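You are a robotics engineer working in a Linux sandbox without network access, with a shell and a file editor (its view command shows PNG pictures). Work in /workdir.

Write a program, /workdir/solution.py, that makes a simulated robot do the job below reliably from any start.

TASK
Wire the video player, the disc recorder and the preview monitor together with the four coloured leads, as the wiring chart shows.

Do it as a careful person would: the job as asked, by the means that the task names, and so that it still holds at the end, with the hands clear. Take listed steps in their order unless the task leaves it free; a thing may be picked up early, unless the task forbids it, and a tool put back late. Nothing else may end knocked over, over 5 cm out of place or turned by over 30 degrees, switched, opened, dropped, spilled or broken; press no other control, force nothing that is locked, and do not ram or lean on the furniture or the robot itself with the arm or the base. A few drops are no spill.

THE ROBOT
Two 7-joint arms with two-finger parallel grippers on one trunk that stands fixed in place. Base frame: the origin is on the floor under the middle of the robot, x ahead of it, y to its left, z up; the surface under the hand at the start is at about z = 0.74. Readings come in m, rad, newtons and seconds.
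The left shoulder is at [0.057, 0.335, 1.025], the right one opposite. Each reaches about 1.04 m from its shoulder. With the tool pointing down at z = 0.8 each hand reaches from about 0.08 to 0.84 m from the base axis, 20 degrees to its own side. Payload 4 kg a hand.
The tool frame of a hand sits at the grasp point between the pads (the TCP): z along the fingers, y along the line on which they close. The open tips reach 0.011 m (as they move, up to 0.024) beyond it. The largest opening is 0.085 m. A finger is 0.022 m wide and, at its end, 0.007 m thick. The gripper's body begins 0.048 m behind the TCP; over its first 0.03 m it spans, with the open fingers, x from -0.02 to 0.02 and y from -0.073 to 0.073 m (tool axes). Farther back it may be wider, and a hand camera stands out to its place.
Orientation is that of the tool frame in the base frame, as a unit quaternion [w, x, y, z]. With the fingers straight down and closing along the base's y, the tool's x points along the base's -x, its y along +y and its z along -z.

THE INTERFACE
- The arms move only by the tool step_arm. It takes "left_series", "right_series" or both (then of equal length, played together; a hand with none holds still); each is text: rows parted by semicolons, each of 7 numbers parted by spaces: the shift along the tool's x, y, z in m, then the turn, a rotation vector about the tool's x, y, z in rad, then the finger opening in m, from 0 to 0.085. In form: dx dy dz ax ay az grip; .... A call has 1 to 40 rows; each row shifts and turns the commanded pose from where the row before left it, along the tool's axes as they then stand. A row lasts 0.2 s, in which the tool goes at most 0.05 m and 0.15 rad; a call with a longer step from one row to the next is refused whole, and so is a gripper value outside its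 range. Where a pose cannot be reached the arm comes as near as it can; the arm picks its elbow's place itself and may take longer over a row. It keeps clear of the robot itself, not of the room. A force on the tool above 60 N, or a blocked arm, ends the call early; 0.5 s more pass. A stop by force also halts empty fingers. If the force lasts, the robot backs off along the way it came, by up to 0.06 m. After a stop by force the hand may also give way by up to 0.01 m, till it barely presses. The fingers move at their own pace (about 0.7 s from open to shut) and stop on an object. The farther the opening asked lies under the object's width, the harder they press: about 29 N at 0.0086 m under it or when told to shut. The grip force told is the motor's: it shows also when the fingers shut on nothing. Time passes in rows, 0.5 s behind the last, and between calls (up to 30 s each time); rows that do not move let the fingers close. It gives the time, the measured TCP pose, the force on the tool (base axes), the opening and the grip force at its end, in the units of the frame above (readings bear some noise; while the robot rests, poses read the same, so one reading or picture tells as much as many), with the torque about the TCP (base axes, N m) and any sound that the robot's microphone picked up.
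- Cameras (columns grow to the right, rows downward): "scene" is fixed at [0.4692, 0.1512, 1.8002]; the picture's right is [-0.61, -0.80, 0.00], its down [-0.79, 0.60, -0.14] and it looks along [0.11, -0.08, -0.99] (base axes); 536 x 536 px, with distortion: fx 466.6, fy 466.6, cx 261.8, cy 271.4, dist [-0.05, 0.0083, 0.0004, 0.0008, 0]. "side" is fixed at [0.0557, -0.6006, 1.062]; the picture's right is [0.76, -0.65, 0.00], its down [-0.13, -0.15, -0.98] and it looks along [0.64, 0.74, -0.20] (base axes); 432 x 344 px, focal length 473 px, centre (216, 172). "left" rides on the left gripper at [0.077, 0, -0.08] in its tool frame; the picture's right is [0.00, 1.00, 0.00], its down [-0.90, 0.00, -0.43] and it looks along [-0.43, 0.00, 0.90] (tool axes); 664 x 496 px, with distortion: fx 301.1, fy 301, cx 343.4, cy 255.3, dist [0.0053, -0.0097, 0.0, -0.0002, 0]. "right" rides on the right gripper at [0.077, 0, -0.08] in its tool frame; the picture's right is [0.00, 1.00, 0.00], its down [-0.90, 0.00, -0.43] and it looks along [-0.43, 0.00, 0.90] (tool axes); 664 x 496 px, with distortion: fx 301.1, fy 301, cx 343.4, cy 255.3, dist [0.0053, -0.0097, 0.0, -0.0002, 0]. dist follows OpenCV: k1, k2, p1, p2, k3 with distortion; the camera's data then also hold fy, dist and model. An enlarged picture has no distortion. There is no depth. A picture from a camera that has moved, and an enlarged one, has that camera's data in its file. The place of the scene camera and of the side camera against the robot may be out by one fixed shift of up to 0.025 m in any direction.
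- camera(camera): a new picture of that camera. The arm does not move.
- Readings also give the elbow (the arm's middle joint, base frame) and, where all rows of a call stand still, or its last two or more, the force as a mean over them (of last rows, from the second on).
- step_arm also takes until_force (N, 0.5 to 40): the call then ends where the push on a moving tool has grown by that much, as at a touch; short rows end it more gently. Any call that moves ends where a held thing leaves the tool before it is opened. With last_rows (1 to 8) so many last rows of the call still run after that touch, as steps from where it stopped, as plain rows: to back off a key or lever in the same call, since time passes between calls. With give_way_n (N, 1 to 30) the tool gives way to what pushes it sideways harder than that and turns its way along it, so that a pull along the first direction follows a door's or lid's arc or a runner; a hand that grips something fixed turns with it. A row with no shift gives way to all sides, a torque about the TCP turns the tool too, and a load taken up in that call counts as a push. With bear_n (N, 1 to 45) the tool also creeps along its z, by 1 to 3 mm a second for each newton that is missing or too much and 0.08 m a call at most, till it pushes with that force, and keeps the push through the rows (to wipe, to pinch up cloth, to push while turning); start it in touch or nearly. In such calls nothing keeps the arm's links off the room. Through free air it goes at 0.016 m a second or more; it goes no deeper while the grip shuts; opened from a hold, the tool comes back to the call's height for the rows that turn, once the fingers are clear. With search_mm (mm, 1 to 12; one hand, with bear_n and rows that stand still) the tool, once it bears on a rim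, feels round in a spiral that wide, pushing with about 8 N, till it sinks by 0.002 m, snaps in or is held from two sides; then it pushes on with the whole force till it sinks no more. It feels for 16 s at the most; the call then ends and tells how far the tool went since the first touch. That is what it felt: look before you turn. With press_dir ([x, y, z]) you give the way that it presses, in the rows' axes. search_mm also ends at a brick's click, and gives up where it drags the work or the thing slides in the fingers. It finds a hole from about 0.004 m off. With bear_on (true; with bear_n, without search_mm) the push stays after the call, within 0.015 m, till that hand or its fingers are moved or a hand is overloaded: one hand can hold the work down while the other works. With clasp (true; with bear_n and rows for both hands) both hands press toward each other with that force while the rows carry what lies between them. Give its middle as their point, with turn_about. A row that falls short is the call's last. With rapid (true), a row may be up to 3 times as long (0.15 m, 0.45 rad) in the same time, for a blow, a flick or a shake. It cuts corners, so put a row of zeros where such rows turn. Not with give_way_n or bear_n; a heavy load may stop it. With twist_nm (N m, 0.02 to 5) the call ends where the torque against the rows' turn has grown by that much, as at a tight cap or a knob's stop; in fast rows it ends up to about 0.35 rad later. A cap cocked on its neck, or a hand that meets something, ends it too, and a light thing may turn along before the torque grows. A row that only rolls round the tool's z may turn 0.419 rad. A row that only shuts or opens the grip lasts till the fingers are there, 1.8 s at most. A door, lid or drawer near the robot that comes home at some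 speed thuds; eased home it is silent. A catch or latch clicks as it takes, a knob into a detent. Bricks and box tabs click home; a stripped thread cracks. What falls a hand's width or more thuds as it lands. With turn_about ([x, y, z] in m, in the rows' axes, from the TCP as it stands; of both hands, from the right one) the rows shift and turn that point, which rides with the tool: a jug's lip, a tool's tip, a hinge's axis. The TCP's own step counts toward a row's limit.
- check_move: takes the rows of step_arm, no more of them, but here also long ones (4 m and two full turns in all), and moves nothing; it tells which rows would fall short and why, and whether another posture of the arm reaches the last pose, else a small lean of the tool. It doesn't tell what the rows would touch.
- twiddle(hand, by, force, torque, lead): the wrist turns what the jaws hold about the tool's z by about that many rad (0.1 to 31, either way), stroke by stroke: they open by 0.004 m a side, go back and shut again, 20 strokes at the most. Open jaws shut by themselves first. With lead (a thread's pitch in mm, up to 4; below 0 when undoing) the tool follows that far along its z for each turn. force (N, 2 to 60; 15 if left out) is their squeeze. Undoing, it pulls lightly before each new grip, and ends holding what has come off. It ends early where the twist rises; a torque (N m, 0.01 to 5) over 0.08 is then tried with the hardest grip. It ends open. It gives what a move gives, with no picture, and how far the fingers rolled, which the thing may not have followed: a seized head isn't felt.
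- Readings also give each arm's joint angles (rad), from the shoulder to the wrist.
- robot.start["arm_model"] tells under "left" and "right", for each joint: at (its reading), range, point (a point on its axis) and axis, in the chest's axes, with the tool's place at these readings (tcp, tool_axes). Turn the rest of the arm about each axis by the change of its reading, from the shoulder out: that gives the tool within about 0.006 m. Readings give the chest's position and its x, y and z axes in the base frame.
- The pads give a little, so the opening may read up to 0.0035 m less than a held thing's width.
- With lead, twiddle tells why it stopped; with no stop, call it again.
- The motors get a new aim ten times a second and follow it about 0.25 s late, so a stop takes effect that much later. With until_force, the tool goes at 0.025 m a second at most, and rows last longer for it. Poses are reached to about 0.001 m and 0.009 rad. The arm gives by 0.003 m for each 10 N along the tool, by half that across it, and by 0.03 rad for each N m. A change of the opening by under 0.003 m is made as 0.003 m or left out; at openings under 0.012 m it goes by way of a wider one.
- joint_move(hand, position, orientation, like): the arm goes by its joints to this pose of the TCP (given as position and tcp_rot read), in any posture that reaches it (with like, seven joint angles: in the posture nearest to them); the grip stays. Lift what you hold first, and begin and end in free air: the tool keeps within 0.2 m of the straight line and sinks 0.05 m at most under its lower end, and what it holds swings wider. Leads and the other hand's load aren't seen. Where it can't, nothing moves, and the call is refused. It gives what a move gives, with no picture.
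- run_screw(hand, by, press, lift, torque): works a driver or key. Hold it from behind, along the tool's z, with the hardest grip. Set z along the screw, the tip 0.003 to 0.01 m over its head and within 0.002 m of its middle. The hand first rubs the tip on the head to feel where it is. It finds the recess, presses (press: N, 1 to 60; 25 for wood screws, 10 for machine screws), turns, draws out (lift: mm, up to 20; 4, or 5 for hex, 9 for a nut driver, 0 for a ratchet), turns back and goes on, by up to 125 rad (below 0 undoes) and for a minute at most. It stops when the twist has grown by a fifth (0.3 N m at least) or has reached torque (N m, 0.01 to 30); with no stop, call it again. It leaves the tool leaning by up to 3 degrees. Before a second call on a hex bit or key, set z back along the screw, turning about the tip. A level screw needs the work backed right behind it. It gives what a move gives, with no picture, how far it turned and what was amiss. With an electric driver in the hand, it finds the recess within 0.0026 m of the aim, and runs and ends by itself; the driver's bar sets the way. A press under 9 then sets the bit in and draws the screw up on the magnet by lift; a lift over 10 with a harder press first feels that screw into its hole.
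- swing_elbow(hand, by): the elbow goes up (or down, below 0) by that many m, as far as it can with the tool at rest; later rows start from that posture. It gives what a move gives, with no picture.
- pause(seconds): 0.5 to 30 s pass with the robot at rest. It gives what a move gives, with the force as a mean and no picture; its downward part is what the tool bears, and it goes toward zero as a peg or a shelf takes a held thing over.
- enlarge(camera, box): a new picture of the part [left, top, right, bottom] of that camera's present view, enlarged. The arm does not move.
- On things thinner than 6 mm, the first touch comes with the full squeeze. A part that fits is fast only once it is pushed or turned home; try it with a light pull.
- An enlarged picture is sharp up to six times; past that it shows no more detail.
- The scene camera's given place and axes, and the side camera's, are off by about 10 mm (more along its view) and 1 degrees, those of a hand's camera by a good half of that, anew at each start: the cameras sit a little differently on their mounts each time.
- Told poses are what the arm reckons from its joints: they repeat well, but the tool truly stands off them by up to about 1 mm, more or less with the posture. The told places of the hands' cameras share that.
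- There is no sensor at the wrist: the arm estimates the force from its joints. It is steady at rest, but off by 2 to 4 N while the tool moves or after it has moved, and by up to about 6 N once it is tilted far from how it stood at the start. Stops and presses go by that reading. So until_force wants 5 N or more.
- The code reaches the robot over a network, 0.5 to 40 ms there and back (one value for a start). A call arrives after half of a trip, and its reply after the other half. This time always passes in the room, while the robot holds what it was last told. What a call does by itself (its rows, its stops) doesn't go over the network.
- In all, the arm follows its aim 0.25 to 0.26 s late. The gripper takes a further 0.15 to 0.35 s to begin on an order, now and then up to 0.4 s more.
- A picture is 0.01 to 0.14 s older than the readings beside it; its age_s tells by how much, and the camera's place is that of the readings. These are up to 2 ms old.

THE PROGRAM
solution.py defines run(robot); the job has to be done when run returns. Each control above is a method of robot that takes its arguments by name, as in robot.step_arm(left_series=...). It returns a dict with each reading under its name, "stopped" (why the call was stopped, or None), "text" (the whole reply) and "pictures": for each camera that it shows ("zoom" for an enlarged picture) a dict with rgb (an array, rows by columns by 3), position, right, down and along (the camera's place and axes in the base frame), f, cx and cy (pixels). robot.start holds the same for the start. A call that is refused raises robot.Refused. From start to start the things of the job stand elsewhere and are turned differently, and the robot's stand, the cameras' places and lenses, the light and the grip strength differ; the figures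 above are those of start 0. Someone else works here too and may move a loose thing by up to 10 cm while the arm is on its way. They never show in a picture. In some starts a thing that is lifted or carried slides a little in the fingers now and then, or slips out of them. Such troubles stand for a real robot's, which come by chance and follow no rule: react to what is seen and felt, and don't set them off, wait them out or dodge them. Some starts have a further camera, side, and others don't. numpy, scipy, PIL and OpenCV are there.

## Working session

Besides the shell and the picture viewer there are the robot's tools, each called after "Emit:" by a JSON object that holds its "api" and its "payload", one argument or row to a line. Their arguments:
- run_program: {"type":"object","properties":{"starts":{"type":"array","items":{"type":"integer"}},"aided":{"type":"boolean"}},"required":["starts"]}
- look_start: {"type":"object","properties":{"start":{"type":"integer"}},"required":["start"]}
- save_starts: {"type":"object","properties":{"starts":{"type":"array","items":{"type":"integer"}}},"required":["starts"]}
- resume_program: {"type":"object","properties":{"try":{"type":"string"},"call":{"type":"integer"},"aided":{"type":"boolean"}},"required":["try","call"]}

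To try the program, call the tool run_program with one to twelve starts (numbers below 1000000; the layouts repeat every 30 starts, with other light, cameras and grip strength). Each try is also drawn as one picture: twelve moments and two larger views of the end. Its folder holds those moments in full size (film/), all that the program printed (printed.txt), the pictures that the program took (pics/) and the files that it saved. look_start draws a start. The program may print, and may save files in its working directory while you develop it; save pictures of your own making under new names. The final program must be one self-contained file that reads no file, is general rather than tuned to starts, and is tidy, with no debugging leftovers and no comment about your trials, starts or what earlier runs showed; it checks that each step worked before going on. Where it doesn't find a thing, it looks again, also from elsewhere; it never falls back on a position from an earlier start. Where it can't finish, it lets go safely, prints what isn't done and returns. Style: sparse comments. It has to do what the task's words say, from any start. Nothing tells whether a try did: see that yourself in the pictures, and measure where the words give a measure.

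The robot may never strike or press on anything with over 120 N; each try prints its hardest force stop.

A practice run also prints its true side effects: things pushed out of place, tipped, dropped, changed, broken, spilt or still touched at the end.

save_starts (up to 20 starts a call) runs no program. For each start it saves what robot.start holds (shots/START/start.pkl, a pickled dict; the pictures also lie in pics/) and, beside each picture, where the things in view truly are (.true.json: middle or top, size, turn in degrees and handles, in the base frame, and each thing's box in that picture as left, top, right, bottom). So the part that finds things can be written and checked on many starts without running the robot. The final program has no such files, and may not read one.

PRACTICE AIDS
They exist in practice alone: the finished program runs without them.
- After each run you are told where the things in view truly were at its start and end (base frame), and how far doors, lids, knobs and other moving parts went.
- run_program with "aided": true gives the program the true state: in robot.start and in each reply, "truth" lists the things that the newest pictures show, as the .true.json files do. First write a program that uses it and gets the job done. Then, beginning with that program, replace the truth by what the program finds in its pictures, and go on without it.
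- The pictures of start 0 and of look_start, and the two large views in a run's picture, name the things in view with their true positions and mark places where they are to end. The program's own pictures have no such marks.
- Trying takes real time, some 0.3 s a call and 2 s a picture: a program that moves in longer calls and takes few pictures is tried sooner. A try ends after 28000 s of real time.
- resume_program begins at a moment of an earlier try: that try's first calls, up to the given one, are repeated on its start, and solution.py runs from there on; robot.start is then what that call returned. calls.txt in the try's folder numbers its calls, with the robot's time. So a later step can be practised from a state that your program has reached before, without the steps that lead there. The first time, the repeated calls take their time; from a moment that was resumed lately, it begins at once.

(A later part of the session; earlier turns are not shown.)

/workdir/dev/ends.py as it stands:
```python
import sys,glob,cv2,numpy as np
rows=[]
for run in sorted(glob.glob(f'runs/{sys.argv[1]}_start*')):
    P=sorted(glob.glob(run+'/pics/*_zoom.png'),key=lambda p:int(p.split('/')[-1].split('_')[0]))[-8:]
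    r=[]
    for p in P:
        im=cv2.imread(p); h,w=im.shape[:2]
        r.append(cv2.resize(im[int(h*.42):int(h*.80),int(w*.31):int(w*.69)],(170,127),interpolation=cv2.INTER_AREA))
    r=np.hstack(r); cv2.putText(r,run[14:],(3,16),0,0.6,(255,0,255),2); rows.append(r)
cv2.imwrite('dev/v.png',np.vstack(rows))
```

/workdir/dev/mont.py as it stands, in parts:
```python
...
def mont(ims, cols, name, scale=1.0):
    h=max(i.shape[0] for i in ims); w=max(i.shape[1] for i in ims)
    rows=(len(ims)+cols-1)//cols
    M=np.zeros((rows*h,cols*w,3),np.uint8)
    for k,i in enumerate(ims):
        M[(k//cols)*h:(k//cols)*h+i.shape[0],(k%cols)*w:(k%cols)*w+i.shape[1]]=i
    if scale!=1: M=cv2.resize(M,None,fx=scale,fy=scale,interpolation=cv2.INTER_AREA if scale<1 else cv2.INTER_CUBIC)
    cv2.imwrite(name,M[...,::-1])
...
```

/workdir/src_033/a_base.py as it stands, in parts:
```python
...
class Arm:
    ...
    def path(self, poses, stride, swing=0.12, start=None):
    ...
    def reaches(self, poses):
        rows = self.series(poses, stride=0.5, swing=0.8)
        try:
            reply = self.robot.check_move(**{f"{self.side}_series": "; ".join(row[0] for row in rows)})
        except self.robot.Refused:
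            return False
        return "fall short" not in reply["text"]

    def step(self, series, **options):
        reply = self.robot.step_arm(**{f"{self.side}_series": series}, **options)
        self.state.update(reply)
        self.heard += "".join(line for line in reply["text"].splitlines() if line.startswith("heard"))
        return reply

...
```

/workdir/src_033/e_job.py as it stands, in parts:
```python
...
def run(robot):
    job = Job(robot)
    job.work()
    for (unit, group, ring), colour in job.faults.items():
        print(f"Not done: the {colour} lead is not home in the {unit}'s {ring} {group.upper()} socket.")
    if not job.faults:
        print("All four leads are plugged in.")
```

View /workdir/dev/v1.png

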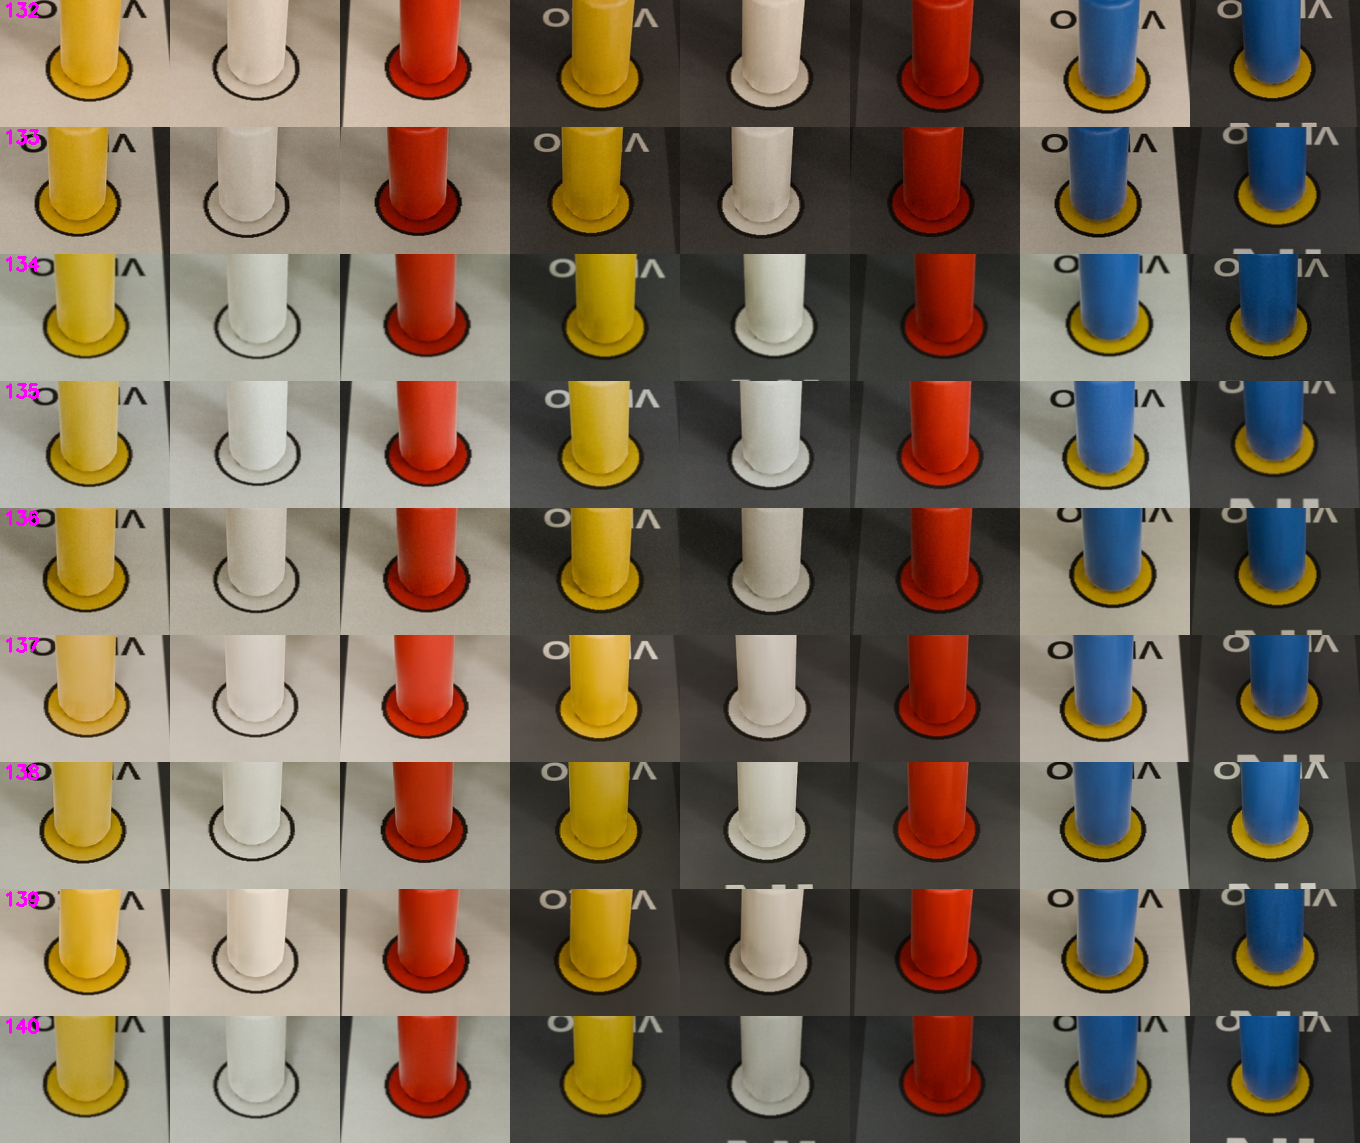

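View /workdir/dev/v.png

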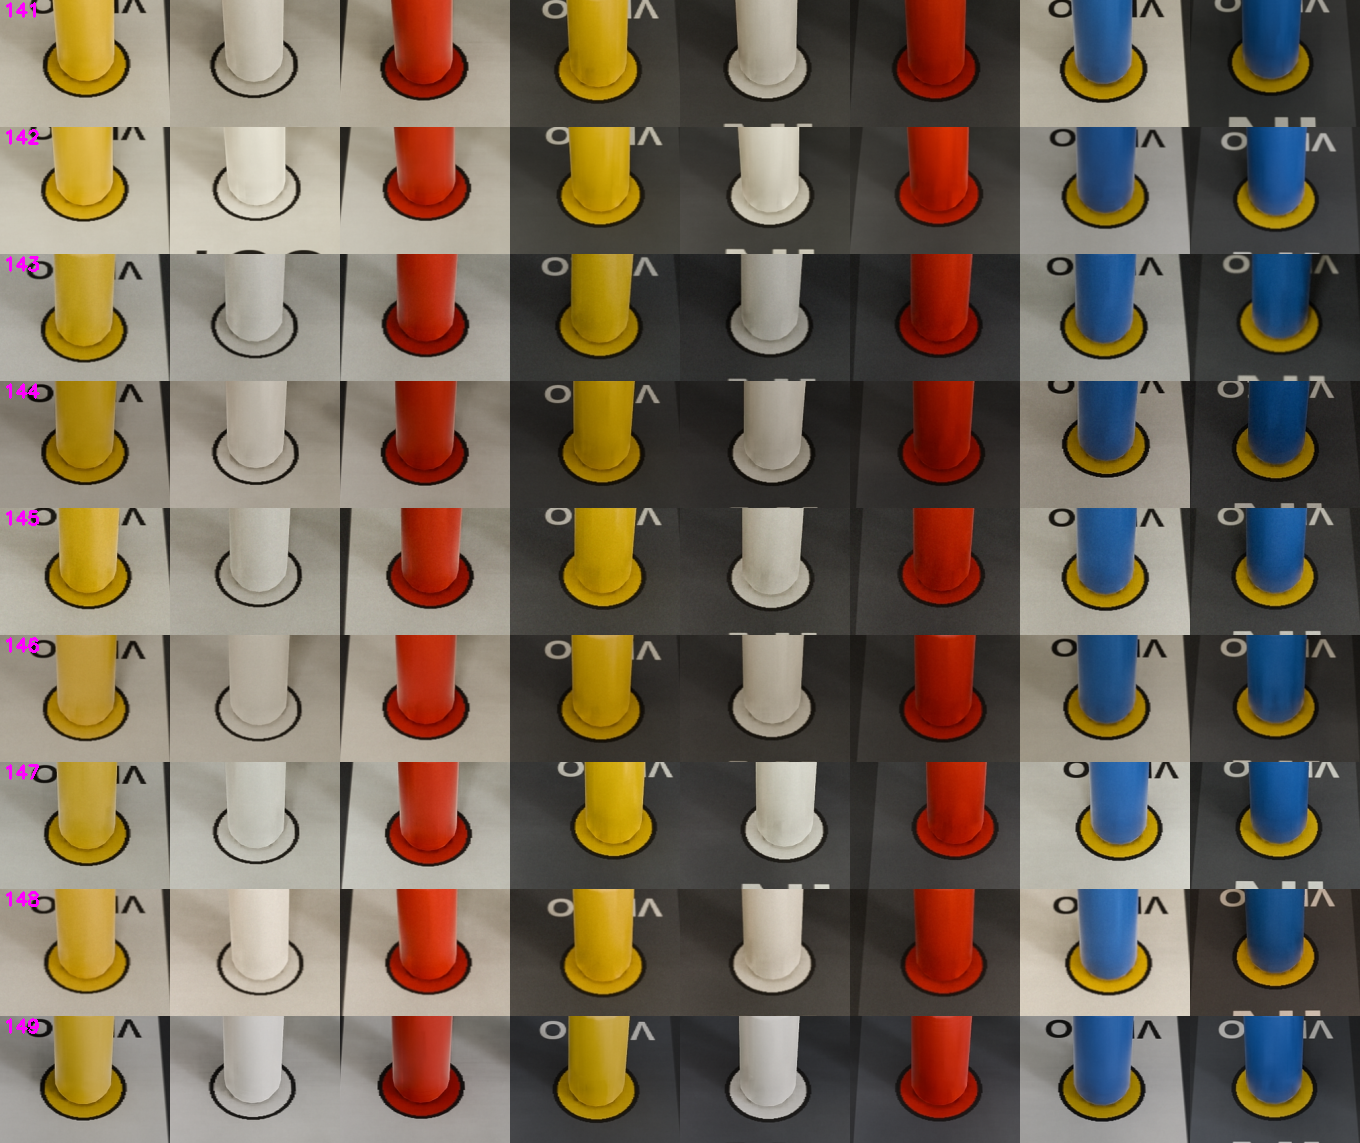

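View /workdir/runs/036_start147/film.png

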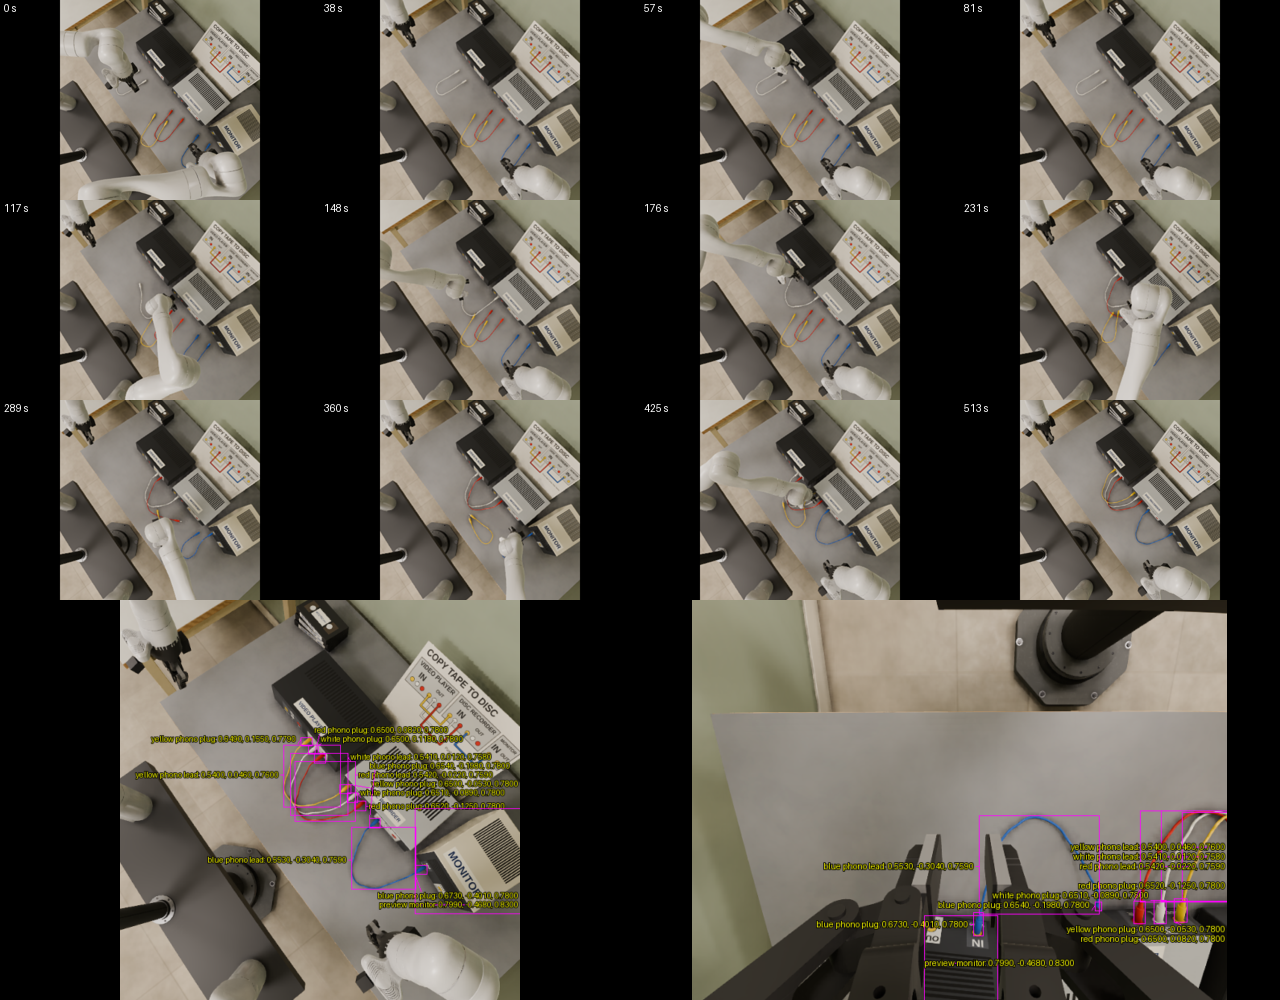

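```bash
cd /workdir; cat > dev/pp.py <<'E'
import sys,glob,cv2,numpy as np
sys.path.insert(0,'dev'); from mont import mont
ims=[]
for a in sys.argv[3:]:
    run,*calls=a.split(':')
    E=[int(l.split()[0]) for l in open(f'runs/{run}/calls.txt') if l.split()[-1]=='enlarge']
    P=sorted(glob.glob(f'runs/{run}/pics/*_zoom.png'),key=lambda p:int(p.split('/')[-1].split('_')[0])); assert len(E)==len(P),(len(E),len(P))
    for c in calls:
        im=cv2.imread(P[E.index(int(c))])[...,::-1].copy(); cv2.putText(im,f'{run[9:]} {c}',(5,28),0,0.9,(255,0,255),2); ims.append(im)
mont(ims,int(sys.argv[1]),'dev/v.png',float(sys.argv[2]))
E
for r in 034_start125 034_start127; do awk '{print $1, $4}' runs/$r/calls.txt | sed -n '85,430p' | sed 's/step_arm/s/g; s/check_move/c/g; s/enlarge/E/g' | awk '{printf "%s", ($2=="E") ? " E"$1" " : $2}'; echo; done; python dev/pp.py 3 0.7 036_start147:200:203:214:218:230:233
```

```text
ssssssss E93 cs E96 cs E99 cs E102 sssscs E109 s E111  E112 ssssssssssssss E127 cs E130 cs E133 cs E136 sssscs E143 s E145  E146 ssssssssssssss E161 cs E164 cs E167 cs E170 sssscs E177 s E179  E180 ssssssssssssss E195 cs E198 scs E202 sssssssscs E213 cs E216 cs E219 ssssssscs E229 cs E232 cs E235 sssscs E242 s E244  E245 ssssssssssssss E260 cs E263 scs E267 scs E271 scs E275 sssscs E282 s E284  E285 sssssssssssss E299 cs E302 cs E305 scs E309 scs E313 sssscs E320 s E322  E323 ssssssssssssss E338 cs E341 scs E345 sssssssscs E356 scs E360 scs E364 cs E367 cs E370 cs E373 scs E377 scs E381  E382 cs E385 ssssssscs E395 cs E398 sssscs E405 s E407  E408 ssssssssssssss E423 cs E426 cs E429 s
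sssssss E92 cs E95 scs E99 cs E102 sssscs E109 s E111  E112 ssssssssssssss E127 cs E130 cs E133 scs E137 scs E141  E142 cs E145 sssscs E152 s E154  E155 ssssssssssssssss E172 cs E175 cs E178 scs E182 cs E185  E186 cs E189 sssscs E196 s E198  E199 ssssssssssssss E214 cs E217 cs E220 scs E224 cs E227  E228 scs E232 sssscs E239 s E241  E242 ssssssssssssss E257 cs E260 cs E263 scs E267 scs E271  E272 cs E275 sssscs E282 s E284  E285 ssssssssssssssssss E304 sjoint_movecs E309 cs E312 scs E316 scs E320  E321 cs E324 ssssssssscs E336 cs E339 sssscs E346 s E348  E349 sssssssssssssss E365 cs E368 cs E371 ssssscss E380 scs E384 sssscs E391 s E393  E394 ssssssssssssss E409 cs E412 cs E415 cs E418 scs E422 cs E425 cs E428 csTraceback (most recent call last):
  File "/workdir/dev/pp.py", line 9, in <module>
    im=cv2.imread(P[E.index(int(c))])[...,::-1].copy(); cv2.putText(im,f'{run[9:]} {c}',(5,28),0,0.9,(255,0,255),2); ims.append(im)
                    ~~~~~~~^^^^^^^^
ValueError: 200 is not in list
```

View /workdir/dev/v.png

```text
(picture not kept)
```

```bash
cd /workdir; python dev/pp.py 4 0.6 036_start147:214:218:230:233 034_start125:360:364:367:385 034_start127:368:371:380:384
```

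```text
(no output)
```

View /workdir/dev/v.png

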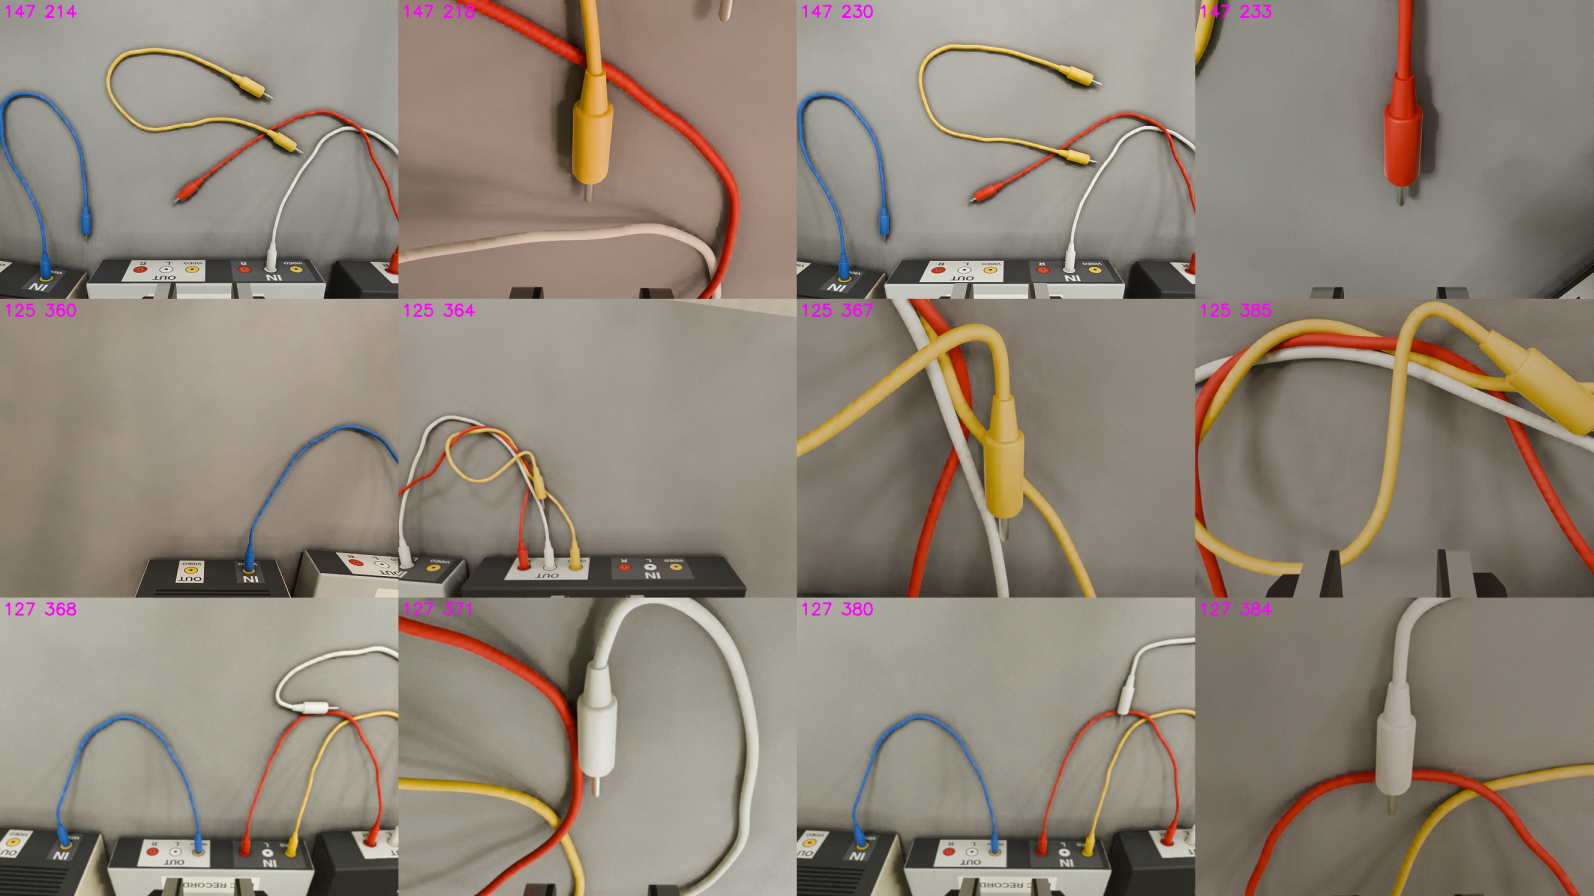

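Emit:
{"api": "run_program", "payload": {
  "starts": [700205,700206,700207,700217,700227,700229,412353,412354,412369,412372,95418,95409]
}}

```text
start 700205: the program ran to its end; ended at 644 s after 489 calls; force stops 0; side effects: none; picture: runs/037_start700205/film.png
truly, at the start (base frame, m): white phono lead middle [0.428, 0.362, 0.743]; white phono plug middle [0.554, 0.339, 0.746], turned -121.0 degrees; white phono plug middle [0.507, 0.262, 0.746], turned -121.0 degrees; yellow phono lead middle [0.377, 0.072, 0.744]; yellow phono plug middle [0.5, 0.071, 0.746], turned -112.0 degrees; yellow phono plug middle [0.479, -0.012, 0.746], turned -112.0 degrees; red phono lead middle [0.456, 0.021, 0.743]; red phono plug middle [0.586, 0.041, 0.746], turned -102.0 degrees; red phono plug middle [0.562, -0.047, 0.746], turned -100.0 degrees; blue phono lead middle [0.422, -0.221, 0.743]; blue phono plug middle [0.503, -0.123, 0.746], turned -60.0 degrees; blue phono plug middle [0.548, -0.201, 0.746], turned -60.0 degrees; disc recorder middle [0.77, -0.025, 0.779], turned -90.0 degrees
truly, at the end (base frame, m): white phono lead middle [0.527, 0.153, 0.76]; white phono plug middle [0.63, 0.26, 0.78], turned -84.0 degrees; white phono plug middle [0.647, 0.064, 0.78], turned -90.0 degrees; yellow phono lead middle [0.525, 0.191, 0.76]; yellow phono plug middle [0.626, 0.296, 0.78], turned -84.0 degrees; yellow phono plug middle [0.647, 0.1, 0.78], turned -90.0 degrees; red phono lead middle [0.53, 0.122, 0.757]; red phono plug middle [0.634, 0.224, 0.78], turned -84.0 degrees; red phono plug middle [0.647, 0.028, 0.78], turned -90.0 degrees; blue phono lead middle [0.553, -0.165, 0.758]; blue phono plug middle [0.647, -0.045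, 0.78], turned -90.0 degrees; blue phono plug middle [0.672, -0.263, 0.78], turned -86.0 degrees; video player middle [0.749, 0.349, 0.786], turned -84.0 degrees
Trying again: the yellow plug is not where it was
All four leads are plugged in.

start 700206: the program ran to its end; ended at 543 s after 419 calls; force stops 0; side effects: none; picture: runs/037_start700206/film.png
truly, at the start (base frame, m): white phono lead middle [0.421, 0.26, 0.743]; white phono plug middle [0.544, 0.224, 0.746], turned -127.0 degrees; white phono plug middle [0.49, 0.152, 0.746], turned -127.0 degrees; yellow phono lead middle [0.385, 0.036, 0.744]; yellow phono plug middle [0.512, 0.057, 0.746], turned -101.0 degrees; yellow phono plug middle [0.495, -0.032, 0.746], turned -101.0 degrees; red phono lead middle [0.482, -0.035, 0.743]; red phono plug middle [0.608, -0.014, 0.746], turned -101.0 degrees; red phono plug middle [0.591, -0.102, 0.746], turned -101.0 degrees; blue phono lead middle [0.411, -0.348, 0.743]; blue phono plug middle [0.498, -0.255, 0.746], turned -64.0 degrees; blue phono plug middle [0.538, -0.335, 0.746], turned -64.0 degrees; preview monitor middle [0.777, -0.436, 0.83], turned -118.0 degrees; disc recorder middle [0.77, -0.125, 0.779], turned -90.0 degrees; video player middle [0.743, 0.233, 0.786], turned -92.0 degrees
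truly, at the end (base frame, m): white phono lead middle [0.521, 0.053, 0.76]; white phono plug middle [0.613, 0.161, 0.78], turned -92.0 degrees; white phono plug middle [0.647, -0.036, 0.78], turned -90.0 degrees; yellow phono lead middle [0.52, 0.094, 0.762]; yellow phono plug middle [0.614, 0.197, 0.78], turned -92.0 degrees; yellow phono plug middle [0.647, 0.0, 0.78], turned -90.0 degrees; red phono lead middle [0.521, 0.022, 0.757]; red phono plug middle [0.612, 0.125, 0.78], turned -92.0 degrees; red phono plug middle [0.647, -0.072, 0.78], turned -90.0 degrees; blue phono lead middle [0.555, -0.236, 0.759]; blue phono plug middle [0.647, -0.145, 0.78], turned -90.0 degrees; blue phono plug middle [0.682, -0.33, 0.78], turned -117.0 degrees; preview monitor middle [0.777, -0.436, 0.83], turned -118.0 degrees
All four leads are plugged in.

start 700207: the program ran to its end; ended at 563 s after 425 calls; force stops 0; side effects: none; picture: runs/037_start700207/film.png
truly, at the start (base frame, m): white phono lead middle [0.416, 0.205, 0.743]; white phono plug middle [0.5, 0.304, 0.746], turned -60.0 degrees; white phono plug middle [0.542, 0.225, 0.746], turned -62.0 degrees; yellow phono lead middle [0.417, 0.129, 0.744]; yellow phono plug middle [0.546, 0.143, 0.746], turned -101.0 degrees; yellow phono plug middle [0.525, 0.069, 0.746], turned -99.0 degrees; red phono lead middle [0.413, -0.021, 0.743]; red phono plug middle [0.534, 0.023, 0.746], turned -90.0 degrees; red phono plug middle [0.533, -0.067, 0.746], turned -90.0 degrees; blue phono lead middle [0.434, -0.326, 0.743]; blue phono plug middle [0.517, -0.228, 0.746], turned -61.0 degrees; blue phono plug middle [0.561, -0.307, 0.746], turned -61.0 degrees; video player middle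 [0.732, 0.288, 0.786], turned -87.0 degrees; preview monitor middle [0.742, -0.356, 0.83], turned -95.0 degrees
truly, at the end (base frame, m): white phono lead middle [0.508, 0.101, 0.76]; white phono plug middle [0.608, 0.205, 0.779], turned -87.0 degrees; white phono plug middle [0.631, 0.017, 0.78], turned -91.0 degrees; yellow phono lead middle [0.508, 0.135, 0.758]; yellow phono plug middle [0.607, 0.241, 0.78], turned -87.0 degrees; yellow phono plug middle [0.632, 0.053, 0.78], turned -91.0 degrees; red phono lead middle [0.509, 0.071, 0.759]; red phono plug middle [0.611, 0.169, 0.78], turned -87.0 degrees; red phono plug middle [0.63, -0.019, 0.78], turned -91.0 degrees; blue phono lead middle [0.512, -0.184, 0.759]; blue phono plug middle [0.629, -0.092, 0.78], turned -91.0 degrees; blue phono plug middle [0.614, -0.295, 0.78], turned -94.0 degrees; preview monitor middle [0.742, -0.356, 0.83], turned -95.0 degrees; video player middle [0.732, 0.288, 0.786], turned -87.0 degrees
All four leads are plugged in.

start 700217: the program ran to its end; ended at 482 s after 374 calls; force stops 0; side effects: none; picture: runs/037_start700217/film.png
truly, at the start (base frame, m): white phono lead middle [0.331, 0.286, 0.741]; white phono plug middle [0.458, 0.269, 0.746], turned -119.0 degrees; white phono plug middle [0.415, 0.19, 0.746], turned -117.0 degrees; yellow phono lead middle [0.47, 0.288, 0.743]; yellow phono plug middle [0.592, 0.327, 0.746], turned -93.0 degrees; yellow phono plug middle [0.588, 0.237, 0.746], turned -93.0 degrees; red phono lead middle [0.45, 0.0, 0.743]; red phono plug middle [0.546, 0.085, 0.746], turned -69.0 degrees; red phono plug middle [0.578, 0.001, 0.746], turned -69.0 degrees; blue phono lead middle [0.415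, -0.157, 0.743]; blue phono plug middle [0.537, -0.118, 0.746], turned -93.0 degrees; blue phono plug middle [0.533, -0.207, 0.746], turned -93.0 degrees; preview monitor middle [0.782, -0.28, 0.83], turned -107.0 degrees; disc recorder middle [0.788, 0.022, 0.779], turned -89.0 degrees
truly, at the end (base frame, m): white phono lead middle [0.544, 0.209, 0.76]; white phono plug middle [0.642, 0.318, 0.779], turned -92.0 degrees; white phono plug middle [0.664, 0.11, 0.78], turned -89.0 degrees; yellow phono lead middle [0.545, 0.247, 0.757]; yellow phono plug middle [0.643, 0.354, 0.78], turned -92.0 degrees; yellow phono plug middle [0.663, 0.146, 0.78], turned -90.0 degrees; red phono lead middle [0.544, 0.169, 0.759]; red phono plug middle [0.64, 0.282, 0.78], turned -92.0 degrees; red phono plug middle [0.664, 0.074, 0.78], turned -89.0 degrees; blue phono lead middle [0.556, -0.09, 0.759]; blue phono plug middle [0.665, 0.001, 0.78], turned -89.0 degrees; blue phono plug middle [0.67, -0.192, 0.78], turned -107.0 degrees; video player middle [0.773, 0.389, 0.786], turned -93.0 degrees; preview monitor middle [0.782, -0.28, 0.83], turned -107.0 degrees
All four leads are plugged in.

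start 700227: the program ran to its end; ended at 643 s after 501 calls; force stops 0; side effects: none; picture: runs/037_start700227/film.png
truly, at the start (base frame, m): white phono lead middle [0.441, 0.195, 0.743]; white phono plug middle [0.564, 0.231, 0.746], turned -94.0 degrees; white phono plug middle [0.557, 0.141, 0.746], turned -94.0 degrees; yellow phono lead middle [0.371, -0.174, 0.743]; yellow phono plug middle [0.466, -0.088, 0.746], turned -68.0 degrees; yellow phono plug middle [0.5, -0.172, 0.746], turned -69.0 degrees; red phono lead middle [0.464, -0.206, 0.743]; red phono plug middle [0.57, -0.135, 0.746], turned -76.0 degrees; red phono plug middle [0.592, -0.223, 0.746], turned -77.0 degrees; blue phono lead middle [0.497, -0.434, 0.743]; blue phono plug middle [0.604, -0.363, 0.746], turned -77.0 degrees; blue phono plug middle [0.624, -0.451, 0.746], turned -77.0 degrees
truly, at the end (base frame, m): white phono lead middle [0.542, 0.013, 0.759]; white phono plug middle [0.65, 0.118, 0.78], turned -90.0 degrees; white phono plug middle [0.654, -0.087, 0.78], turned -90.0 degrees; yellow phono lead middle [0.542, 0.048, 0.761]; yellow phono plug middle [0.65, 0.155, 0.78], turned -90.0 degrees; yellow phono plug middle [0.654, -0.051, 0.78], turned -89.0 degrees; red phono lead middle [0.543, -0.022, 0.759]; red phono plug middle [0.65, 0.082, 0.78], turned -90.0 degrees; red phono plug middle [0.655, -0.123, 0.78], turned -89.0 degrees; blue phono lead middle [0.555, -0.303, 0.759]; blue phono plug middle [0.656, -0.196, 0.78], turned -89.0 degrees; blue phono plug middle [0.673, -0.401, 0.78], turned -98.0 degrees; preview monitor middle [0.799, -0.468, 0.83], turned -98.0 degrees
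All four leads are plugged in.

start 700229: the program ran to its end; ended at 503 s after 403 calls; force stops 0; side effects: none; picture: runs/037_start700229/film.png
truly, at the start (base frame, m): white phono lead middle [0.271, 0.414, 0.741]; white phono plug middle [0.363, 0.503, 0.746], turned -65.0 degrees; white phono plug middle [0.396, 0.426, 0.747], turned -66.0 degrees; yellow phono lead middle [0.373, 0.429, 0.743]; yellow phono plug middle [0.476, 0.505, 0.746], turned -74.0 degrees; yellow phono plug middle [0.5, 0.418, 0.746], turned -74.0 degrees; red phono lead middle [0.533, 0.301, 0.743]; red phono plug middle [0.585, 0.419, 0.746], turned -44.0 degrees; red phono plug middle [0.65, 0.356, 0.746], turned -44.0 degrees; blue phono lead middle [0.694, 0.105, 0.743]; blue phono plug middle [0.68, 0.232, 0.746], turned -15.0 degrees; blue phono plug middle [0.768, 0.21, 0.746], turned -15.0 degrees; video player middle [0.487, 0.778, 0.786], turned -39.0 degrees
truly, at the end (base frame, m): white phono lead middle [0.464, 0.477, 0.76]; white phono plug middle [0.467, 0.63, 0.779], turned -39.0 degrees; white phono plug middle [0.609, 0.489, 0.78], turned -45.0 degrees; yellow phono lead middle [0.44, 0.5, 0.757]; yellow phono plug middle [0.439, 0.653, 0.78], turned -39.0 degrees; yellow phono plug middle [0.584, 0.514, 0.78], turned -45.0 degrees; red phono lead middle [0.487, 0.457, 0.76]; red phono plug middle [0.495, 0.608, 0.78], turned -38.0 degrees; red phono plug middle [0.635, 0.463, 0.78], turned -45.0 degrees; blue phono lead middle [0.717, 0.284, 0.758]; blue phono plug middle [0.686, 0.411, 0.78], turned -45.0 degrees; blue phono plug middle [0.877, 0.326, 0.78], turned -60.0 degrees; disc recorder middle [0.759, 0.512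, 0.779], turned -45.0 degrees; video player middle [0.487, 0.778, 0.786], turned -39.0 degrees
All four leads are plugged in.

start 412353: the program ran to its end; ended at 509 s after 413 calls; force stops 0; side effects: none; picture: runs/037_start412353/film.png
truly, at the start (base frame, m): white phono lead middle [0.469, 0.283, 0.743]; white phono plug middle [0.596, 0.301, 0.746], turned -103.0 degrees; white phono plug middle [0.577, 0.213, 0.746], turned -103.0 degrees; yellow phono lead middle [0.45, 0.102, 0.743]; yellow phono plug middle [0.564, 0.162, 0.746], turned -83.0 degrees; yellow phono plug middle [0.574, 0.072, 0.746], turned -83.0 degrees; red phono lead middle [0.497, -0.083, 0.743]; red phono plug middle [0.625, -0.068, 0.746], turned -104.0 degrees; red phono plug middle [0.604, -0.156, 0.746], turned -104.0 degrees; blue phono lead middle [0.426, -0.094, 0.744]; blue phono plug middle [0.554, -0.085, 0.746], turned -106.0 degrees; blue phono plug middle [0.529, -0.171, 0.746], turned -106.0 degrees; disc recorder middle [0.8, -0.088, 0.779], turned -87.0 degrees; preview monitor middle [0.839, -0.397, 0.83], turned -112.0 degrees
truly, at the end (base frame, m): white phono lead middle [0.567, 0.092, 0.76]; white phono plug middle [0.682, 0.197, 0.779], turned -84.0 degrees; white phono plug middle [0.673, -0.004, 0.78], turned -87.0 degrees; yellow phono lead middle [0.565, 0.128, 0.758]; yellow phono plug middle [0.679, 0.233, 0.78], turned -84.0 degrees; yellow phono plug middle [0.671, 0.032, 0.78], turned -88.0 degrees; red phono lead middle [0.571, 0.059, 0.758]; red phono plug middle [0.686, 0.162, 0.78], turned -84.0 degrees; red phono plug middle [0.674, -0.04, 0.78], turned -88.0 degrees; blue phono lead middle [0.598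, -0.217, 0.758]; blue phono plug middle [0.678, -0.113, 0.78], turned -88.0 degrees; blue phono plug middle [0.734, -0.3, 0.78], turned -112.0 degrees
All four leads are plugged in.

start 412354: the program ran to its end; ended at 536 s after 405 calls; force stops 0; side effects: none; picture: runs/037_start412354/film.png
truly, at the start (base frame, m): white phono lead middle [0.425, 0.183, 0.743]; white phono plug middle [0.551, 0.211, 0.746], turned -98.0 degrees; white phono plug middle [0.539, 0.122, 0.746], turned -98.0 degrees; yellow phono lead middle [0.437, -0.075, 0.744]; yellow phono plug middle [0.527, 0.021, 0.746], turned -61.0 degrees; yellow phono plug middle [0.559, -0.058, 0.746], turned -61.0 degrees; red phono lead middle [0.456, -0.173, 0.745]; red phono plug middle [0.578, -0.141, 0.746], turned -97.0 degrees; red phono plug middle [0.574, -0.228, 0.746], turned -96.0 degrees; blue phono lead middle [0.499, -0.254, 0.743]; blue phono plug middle [0.623, -0.282, 0.746], turned -123.0 degrees; blue phono plug middle [0.575, -0.357, 0.746], turned -123.0 degrees; preview monitor middle [0.858, -0.455, 0.83], turned -95.0 degrees
truly, at the end (base frame, m): white phono lead middle [0.593, 0.016, 0.759]; white phono plug middle [0.699, 0.116, 0.78], turned -89.0 degrees; white phono plug middle [0.709, -0.078, 0.78], turned -93.0 degrees; yellow phono lead middle [0.593, 0.05, 0.76]; yellow phono plug middle [0.699, 0.152, 0.78], turned -89.0 degrees; yellow phono plug middle [0.711, -0.042, 0.78], turned -93.0 degrees; red phono lead middle [0.595, -0.013, 0.758]; red phono plug middle [0.699, 0.08, 0.78], turned -90.0 degrees; red phono plug middle [0.707, -0.114, 0.78], turned -92.0 degrees; blue phono lead middle [0.608, -0.29, 0.759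]; blue phono plug middle [0.704, -0.187, 0.78], turned -92.0 degrees; blue phono plug middle [0.729, -0.395, 0.779], turned -94.0 degrees
All four leads are plugged in.

start 412369: the program ran to its end; ended at 464 s after 381 calls; force stops 0; side effects: none; picture: runs/037_start412369/film.png
truly, at the start (base frame, m): white phono lead middle [0.44, 0.166, 0.743]; white phono plug middle [0.53, 0.238, 0.746], turned -81.0 degrees; white phono plug middle [0.581, 0.152, 0.746], turned -79.0 degrees; yellow phono lead middle [0.436, 0.152, 0.744]; yellow phono plug middle [0.557, 0.199, 0.746], turned -88.0 degrees; yellow phono plug middle [0.556, 0.108, 0.746], turned -89.0 degrees; red phono lead middle [0.423, -0.019, 0.743]; red phono plug middle [0.55, 0.002, 0.746], turned -101.0 degrees; red phono plug middle [0.532, -0.086, 0.746], turned -101.0 degrees; blue phono lead middle [0.519, -0.259, 0.743]; blue phono plug middle [0.634, -0.204, 0.746], turned -85.0 degrees; blue phono plug middle [0.642, -0.294, 0.746], turned -85.0 degrees; video player middle [0.761, 0.361, 0.786], turned -83.0 degrees
truly, at the end (base frame, m): white phono lead middle [0.542, 0.162, 0.758]; white phono plug middle [0.643, 0.271, 0.78], turned -83.0 degrees; white phono plug middle [0.662, 0.072, 0.78], turned -90.0 degrees; yellow phono lead middle [0.541, 0.192, 0.758]; yellow phono plug middle [0.639, 0.307, 0.78], turned -83.0 degrees; yellow phono plug middle [0.662, 0.108, 0.78], turned -90.0 degrees; red phono lead middle [0.543, 0.13, 0.761]; red phono plug middle [0.647, 0.235, 0.78], turned -83.0 degrees; red phono plug middle [0.662, 0.036, 0.78], turned -90.0 degrees; blue phono lead middle [0.584, -0.15, 0.758]; blue phono plug middle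 [0.662, -0.037, 0.78], turned -90.0 degrees; blue phono plug middle [0.72, -0.243, 0.779], turned -91.0 degrees; video player middle [0.761, 0.361, 0.786], turned -83.0 degrees
All four leads are plugged in.

start 412372: the program ran to its end; ended at 594 s after 442 calls; force stops 0; side effects: none; picture: runs/037_start412372/film.png
truly, at the start (base frame, m): white phono lead middle [0.418, 0.133, 0.743]; white phono plug middle [0.528, 0.198, 0.746], turned -80.0 degrees; white phono plug middle [0.544, 0.11, 0.746], turned -80.0 degrees; yellow phono lead middle [0.476, -0.084, 0.745]; yellow phono plug middle [0.569, -0.001, 0.746], turned -68.0 degrees; yellow phono plug middle [0.605, -0.077, 0.746], turned -68.0 degrees; red phono lead middle [0.533, -0.065, 0.743]; red phono plug middle [0.659, -0.039, 0.746], turned -98.0 degrees; red phono plug middle [0.646, -0.128, 0.746], turned -98.0 degrees; blue phono lead middle [0.524, -0.238, 0.743]; blue phono plug middle [0.648, -0.206, 0.746], turned -96.0 degrees; blue phono plug middle [0.638, -0.296, 0.746], turned -96.0 degrees; video player middle [0.829, 0.192, 0.786], turned -93.0 degrees; preview monitor middle [0.796, -0.454, 0.83], turned -89.0 degrees
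truly, at the end (base frame, m): white phono lead middle [0.588, 0.022, 0.761]; white phono plug middle [0.697, 0.122, 0.78], turned -93.0 degrees; white phono plug middle [0.697, -0.086, 0.779], turned -90.0 degrees; yellow phono lead middle [0.589, 0.056, 0.758]; yellow phono plug middle [0.699, 0.157, 0.78], turned -92.0 degrees; yellow phono plug middle [0.697, -0.05, 0.78], turned -90.0 degrees; red phono lead middle [0.587, -0.015, 0.759]; red phono plug middle [0.696, 0.086, 0.78], turned -92.0 degrees; red phono plug middle [0.697, -0.122, 0.78], turned -90.0 degrees; blue phono lead middle [0.573, -0.288, 0.758]; blue phono plug middle [0.697, -0.195, 0.78], turned -90.0 degrees; blue phono plug middle [0.662, -0.406, 0.779], turned -89.0 degrees; preview monitor middle [0.796, -0.454, 0.83], turned -89.0 degrees
All four leads are plugged in.

start 95418: the program ran to its end; ended at 609 s after 437 calls; force stops 0; side effects: none; picture: runs/037_start95418/film.png
truly, at the start (base frame, m): white phono lead middle [0.302, 0.425, 0.743]; white phono plug middle [0.34, 0.547, 0.746], turned -38.0 degrees; white phono plug middle [0.411, 0.492, 0.746], turned -38.0 degrees; yellow phono lead middle [0.345, 0.506, 0.744]; yellow phono plug middle [0.407, 0.618, 0.746], turned -50.0 degrees; yellow phono plug middle [0.465, 0.55, 0.746], turned -50.0 degrees; red phono lead middle [0.571, 0.285, 0.743]; red phono plug middle [0.56, 0.413, 0.746], turned -16.0 degrees; red phono plug middle [0.646, 0.389, 0.746], turned -16.0 degrees; blue phono lead middle [0.67, 0.163, 0.743]; blue phono plug middle [0.719, 0.282, 0.746], turned -43.0 degrees; blue phono plug middle [0.785, 0.221, 0.746], turned -43.0 degrees; video player middle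 [0.469, 0.796, 0.786], turned -48.0 degrees; disc recorder middle [0.739, 0.562, 0.779], turned -45.0 degrees
truly, at the end (base frame, m): white phono lead middle [0.438, 0.512, 0.764]; white phono plug middle [0.589, 0.538, 0.78], turned 135.0 degrees; white phono plug middle [0.424, 0.654, 0.78], turned -48.0 degrees; yellow phono lead middle [0.414, 0.537, 0.758]; yellow phono plug middle [0.4, 0.681, 0.78], turned -48.0 degrees; yellow phono plug middle [0.564, 0.564, 0.78], turned -45.0 degrees; red phono lead middle [0.46, 0.487, 0.759]; red phono plug middle [0.448, 0.627, 0.78], turned -48.0 degrees; red phono plug middle [0.615, 0.513, 0.78], turned -45.0 degrees; blue phono lead middle [0.686, 0.322, 0.759]; blue phono plug middle [0.666, 0.461, 0.78], turned -45.0 degrees; blue phono plug middle [0.841, 0.355, 0.78], turned -50.0 degrees; disc recorder middle [0.739, 0.562, 0.779], turned -45.0 degrees
All four leads are plugged in.

start 95409: the program ran to its end; ended at 482 s after 397 calls; force stops 0; side effects: none; picture: runs/037_start95409/film.png
truly, at the start (base frame, m): white phono lead middle [0.422, 0.226, 0.744]; white phono plug middle [0.533, 0.293, 0.746], turned -79.0 degrees; white phono plug middle [0.546, 0.203, 0.746], turned -80.0 degrees; yellow phono lead middle [0.488, 0.154, 0.743]; yellow phono plug middle [0.615, 0.135, 0.746], turned -119.0 degrees; yellow phono plug middle [0.571, 0.056, 0.746], turned -119.0 degrees; red phono lead middle [0.473, -0.157, 0.743]; red phono plug middle [0.538, -0.046, 0.746], turned -51.0 degrees; red phono plug middle [0.595, -0.116, 0.746], turned -51.0 degrees; blue phono lead middle [0.528, -0.347, 0.743]; blue phono plug middle [0.637, -0.278, 0.746], turned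 -78.0 degrees; blue phono plug middle [0.655, -0.366, 0.746], turned -78.0 degrees
truly, at the end (base frame, m): white phono lead middle [0.575, 0.104, 0.761]; white phono plug middle [0.674, 0.21, 0.78], turned -90.0 degrees; white phono plug middle [0.697, 0.014, 0.78], turned -90.0 degrees; yellow phono lead middle [0.575, 0.139, 0.758]; yellow phono plug middle [0.674, 0.246, 0.78], turned -90.0 degrees; yellow phono plug middle [0.697, 0.05, 0.78], turned -90.0 degrees; red phono lead middle [0.575, 0.072, 0.759]; red phono plug middle [0.674, 0.174, 0.78], turned -89.0 degrees; red phono plug middle [0.697, -0.022, 0.78], turned -90.0 degrees; blue phono lead middle [0.628, -0.196, 0.759]; blue phono plug middle [0.697, -0.095, 0.78], turned -90.0 degrees; blue phono plug middle [0.77, -0.293, 0.779], turned -117.0 degrees
All four leads are plugged in.
```

```bash
cd /workdir; python dev/ends.py 037; cp dev/v.png dev/v1.png; cmp solution.py runs/037_start95409/solution.py && cmp solution.py runs/034_start120/solution.py && echo same file; grep -h Trying runs/03[4-7]_*/printed.txt | sort | uniq -c; for r in 037_start700205 037_start700227; do awk '{print $1, $4}' runs/$r/calls.txt | sed -n '190,470p' | sed 's/step_arm/s/g; s/check_move/c/g; s/enlarge/E/g' | awk '{printf "%s", ($2=="E") ? " E"$1" " : $2}'; echo; done
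```

```text
same file
      1 Trying again: something lies under the fingers at the white lead
      1 Trying again: the plug has slipped out of the fingers
      2 Trying again: the yellow plug is not where it was
s E191  E192 cs E195  E196 scs E200  E201 scs E205 cs E208 cs E211 scs E215 cs E218  E219 scs E223  E224 scs E228  E229 cs E232 sssscs E239 s E241  E242 sssssssssssss E256 sjoint_movecs E261 cs E264 scs E268 scs E272  E273 cs E276  E277 scs E281  E282 scs E286 sssscs E293 s E295  E296 sssssssssssssss E312 cs E315 cs E318 ssssssscs E328 cs E331 sssscs E338 s E340  E341 ssssssssssssss E356 cs E359 scs E363 sssscs E370 s E372  E373 ssssssssssssss E388 cs E391 scs E395 sssssssscs E406 cs E409 ssssssscs E419 scs E423 sssscs E430 s E432  E433 sssssssssssssss E449 scs E453 cs E456 scs E460 scs E464 cs E467 cs E470 
ssssssssssssss E204 cs E207 cs E210 cs E213 ssssssscs E223 cs E226 sssscs E233 s E235  E236 ssssssssssssss E251 cs E254 cs E257 sssscs E264 s E266  E267 sssssssssssss E281 cs E284 cs E287 scs E291 sssscs E298 s E300  E301 ssssssssssssss E316 cs E319 cs E322 scs E326 cs E329 cs E332 cs E335 cs E338 ssssssssssssssssssscs E360 cs E363 cs E366 cs E369 cs E372 cs E375 cs E378 cs E381 css E385 cs E388 cs E391 cs E394 cs E397 css E401 cs E404 scs E408 sssssssscs E419 cs E422 sssssssscs E433 scs E437 cs E440 sssscs E447 s E449  E450 sssssssssssssss E466 cs E469 c
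```

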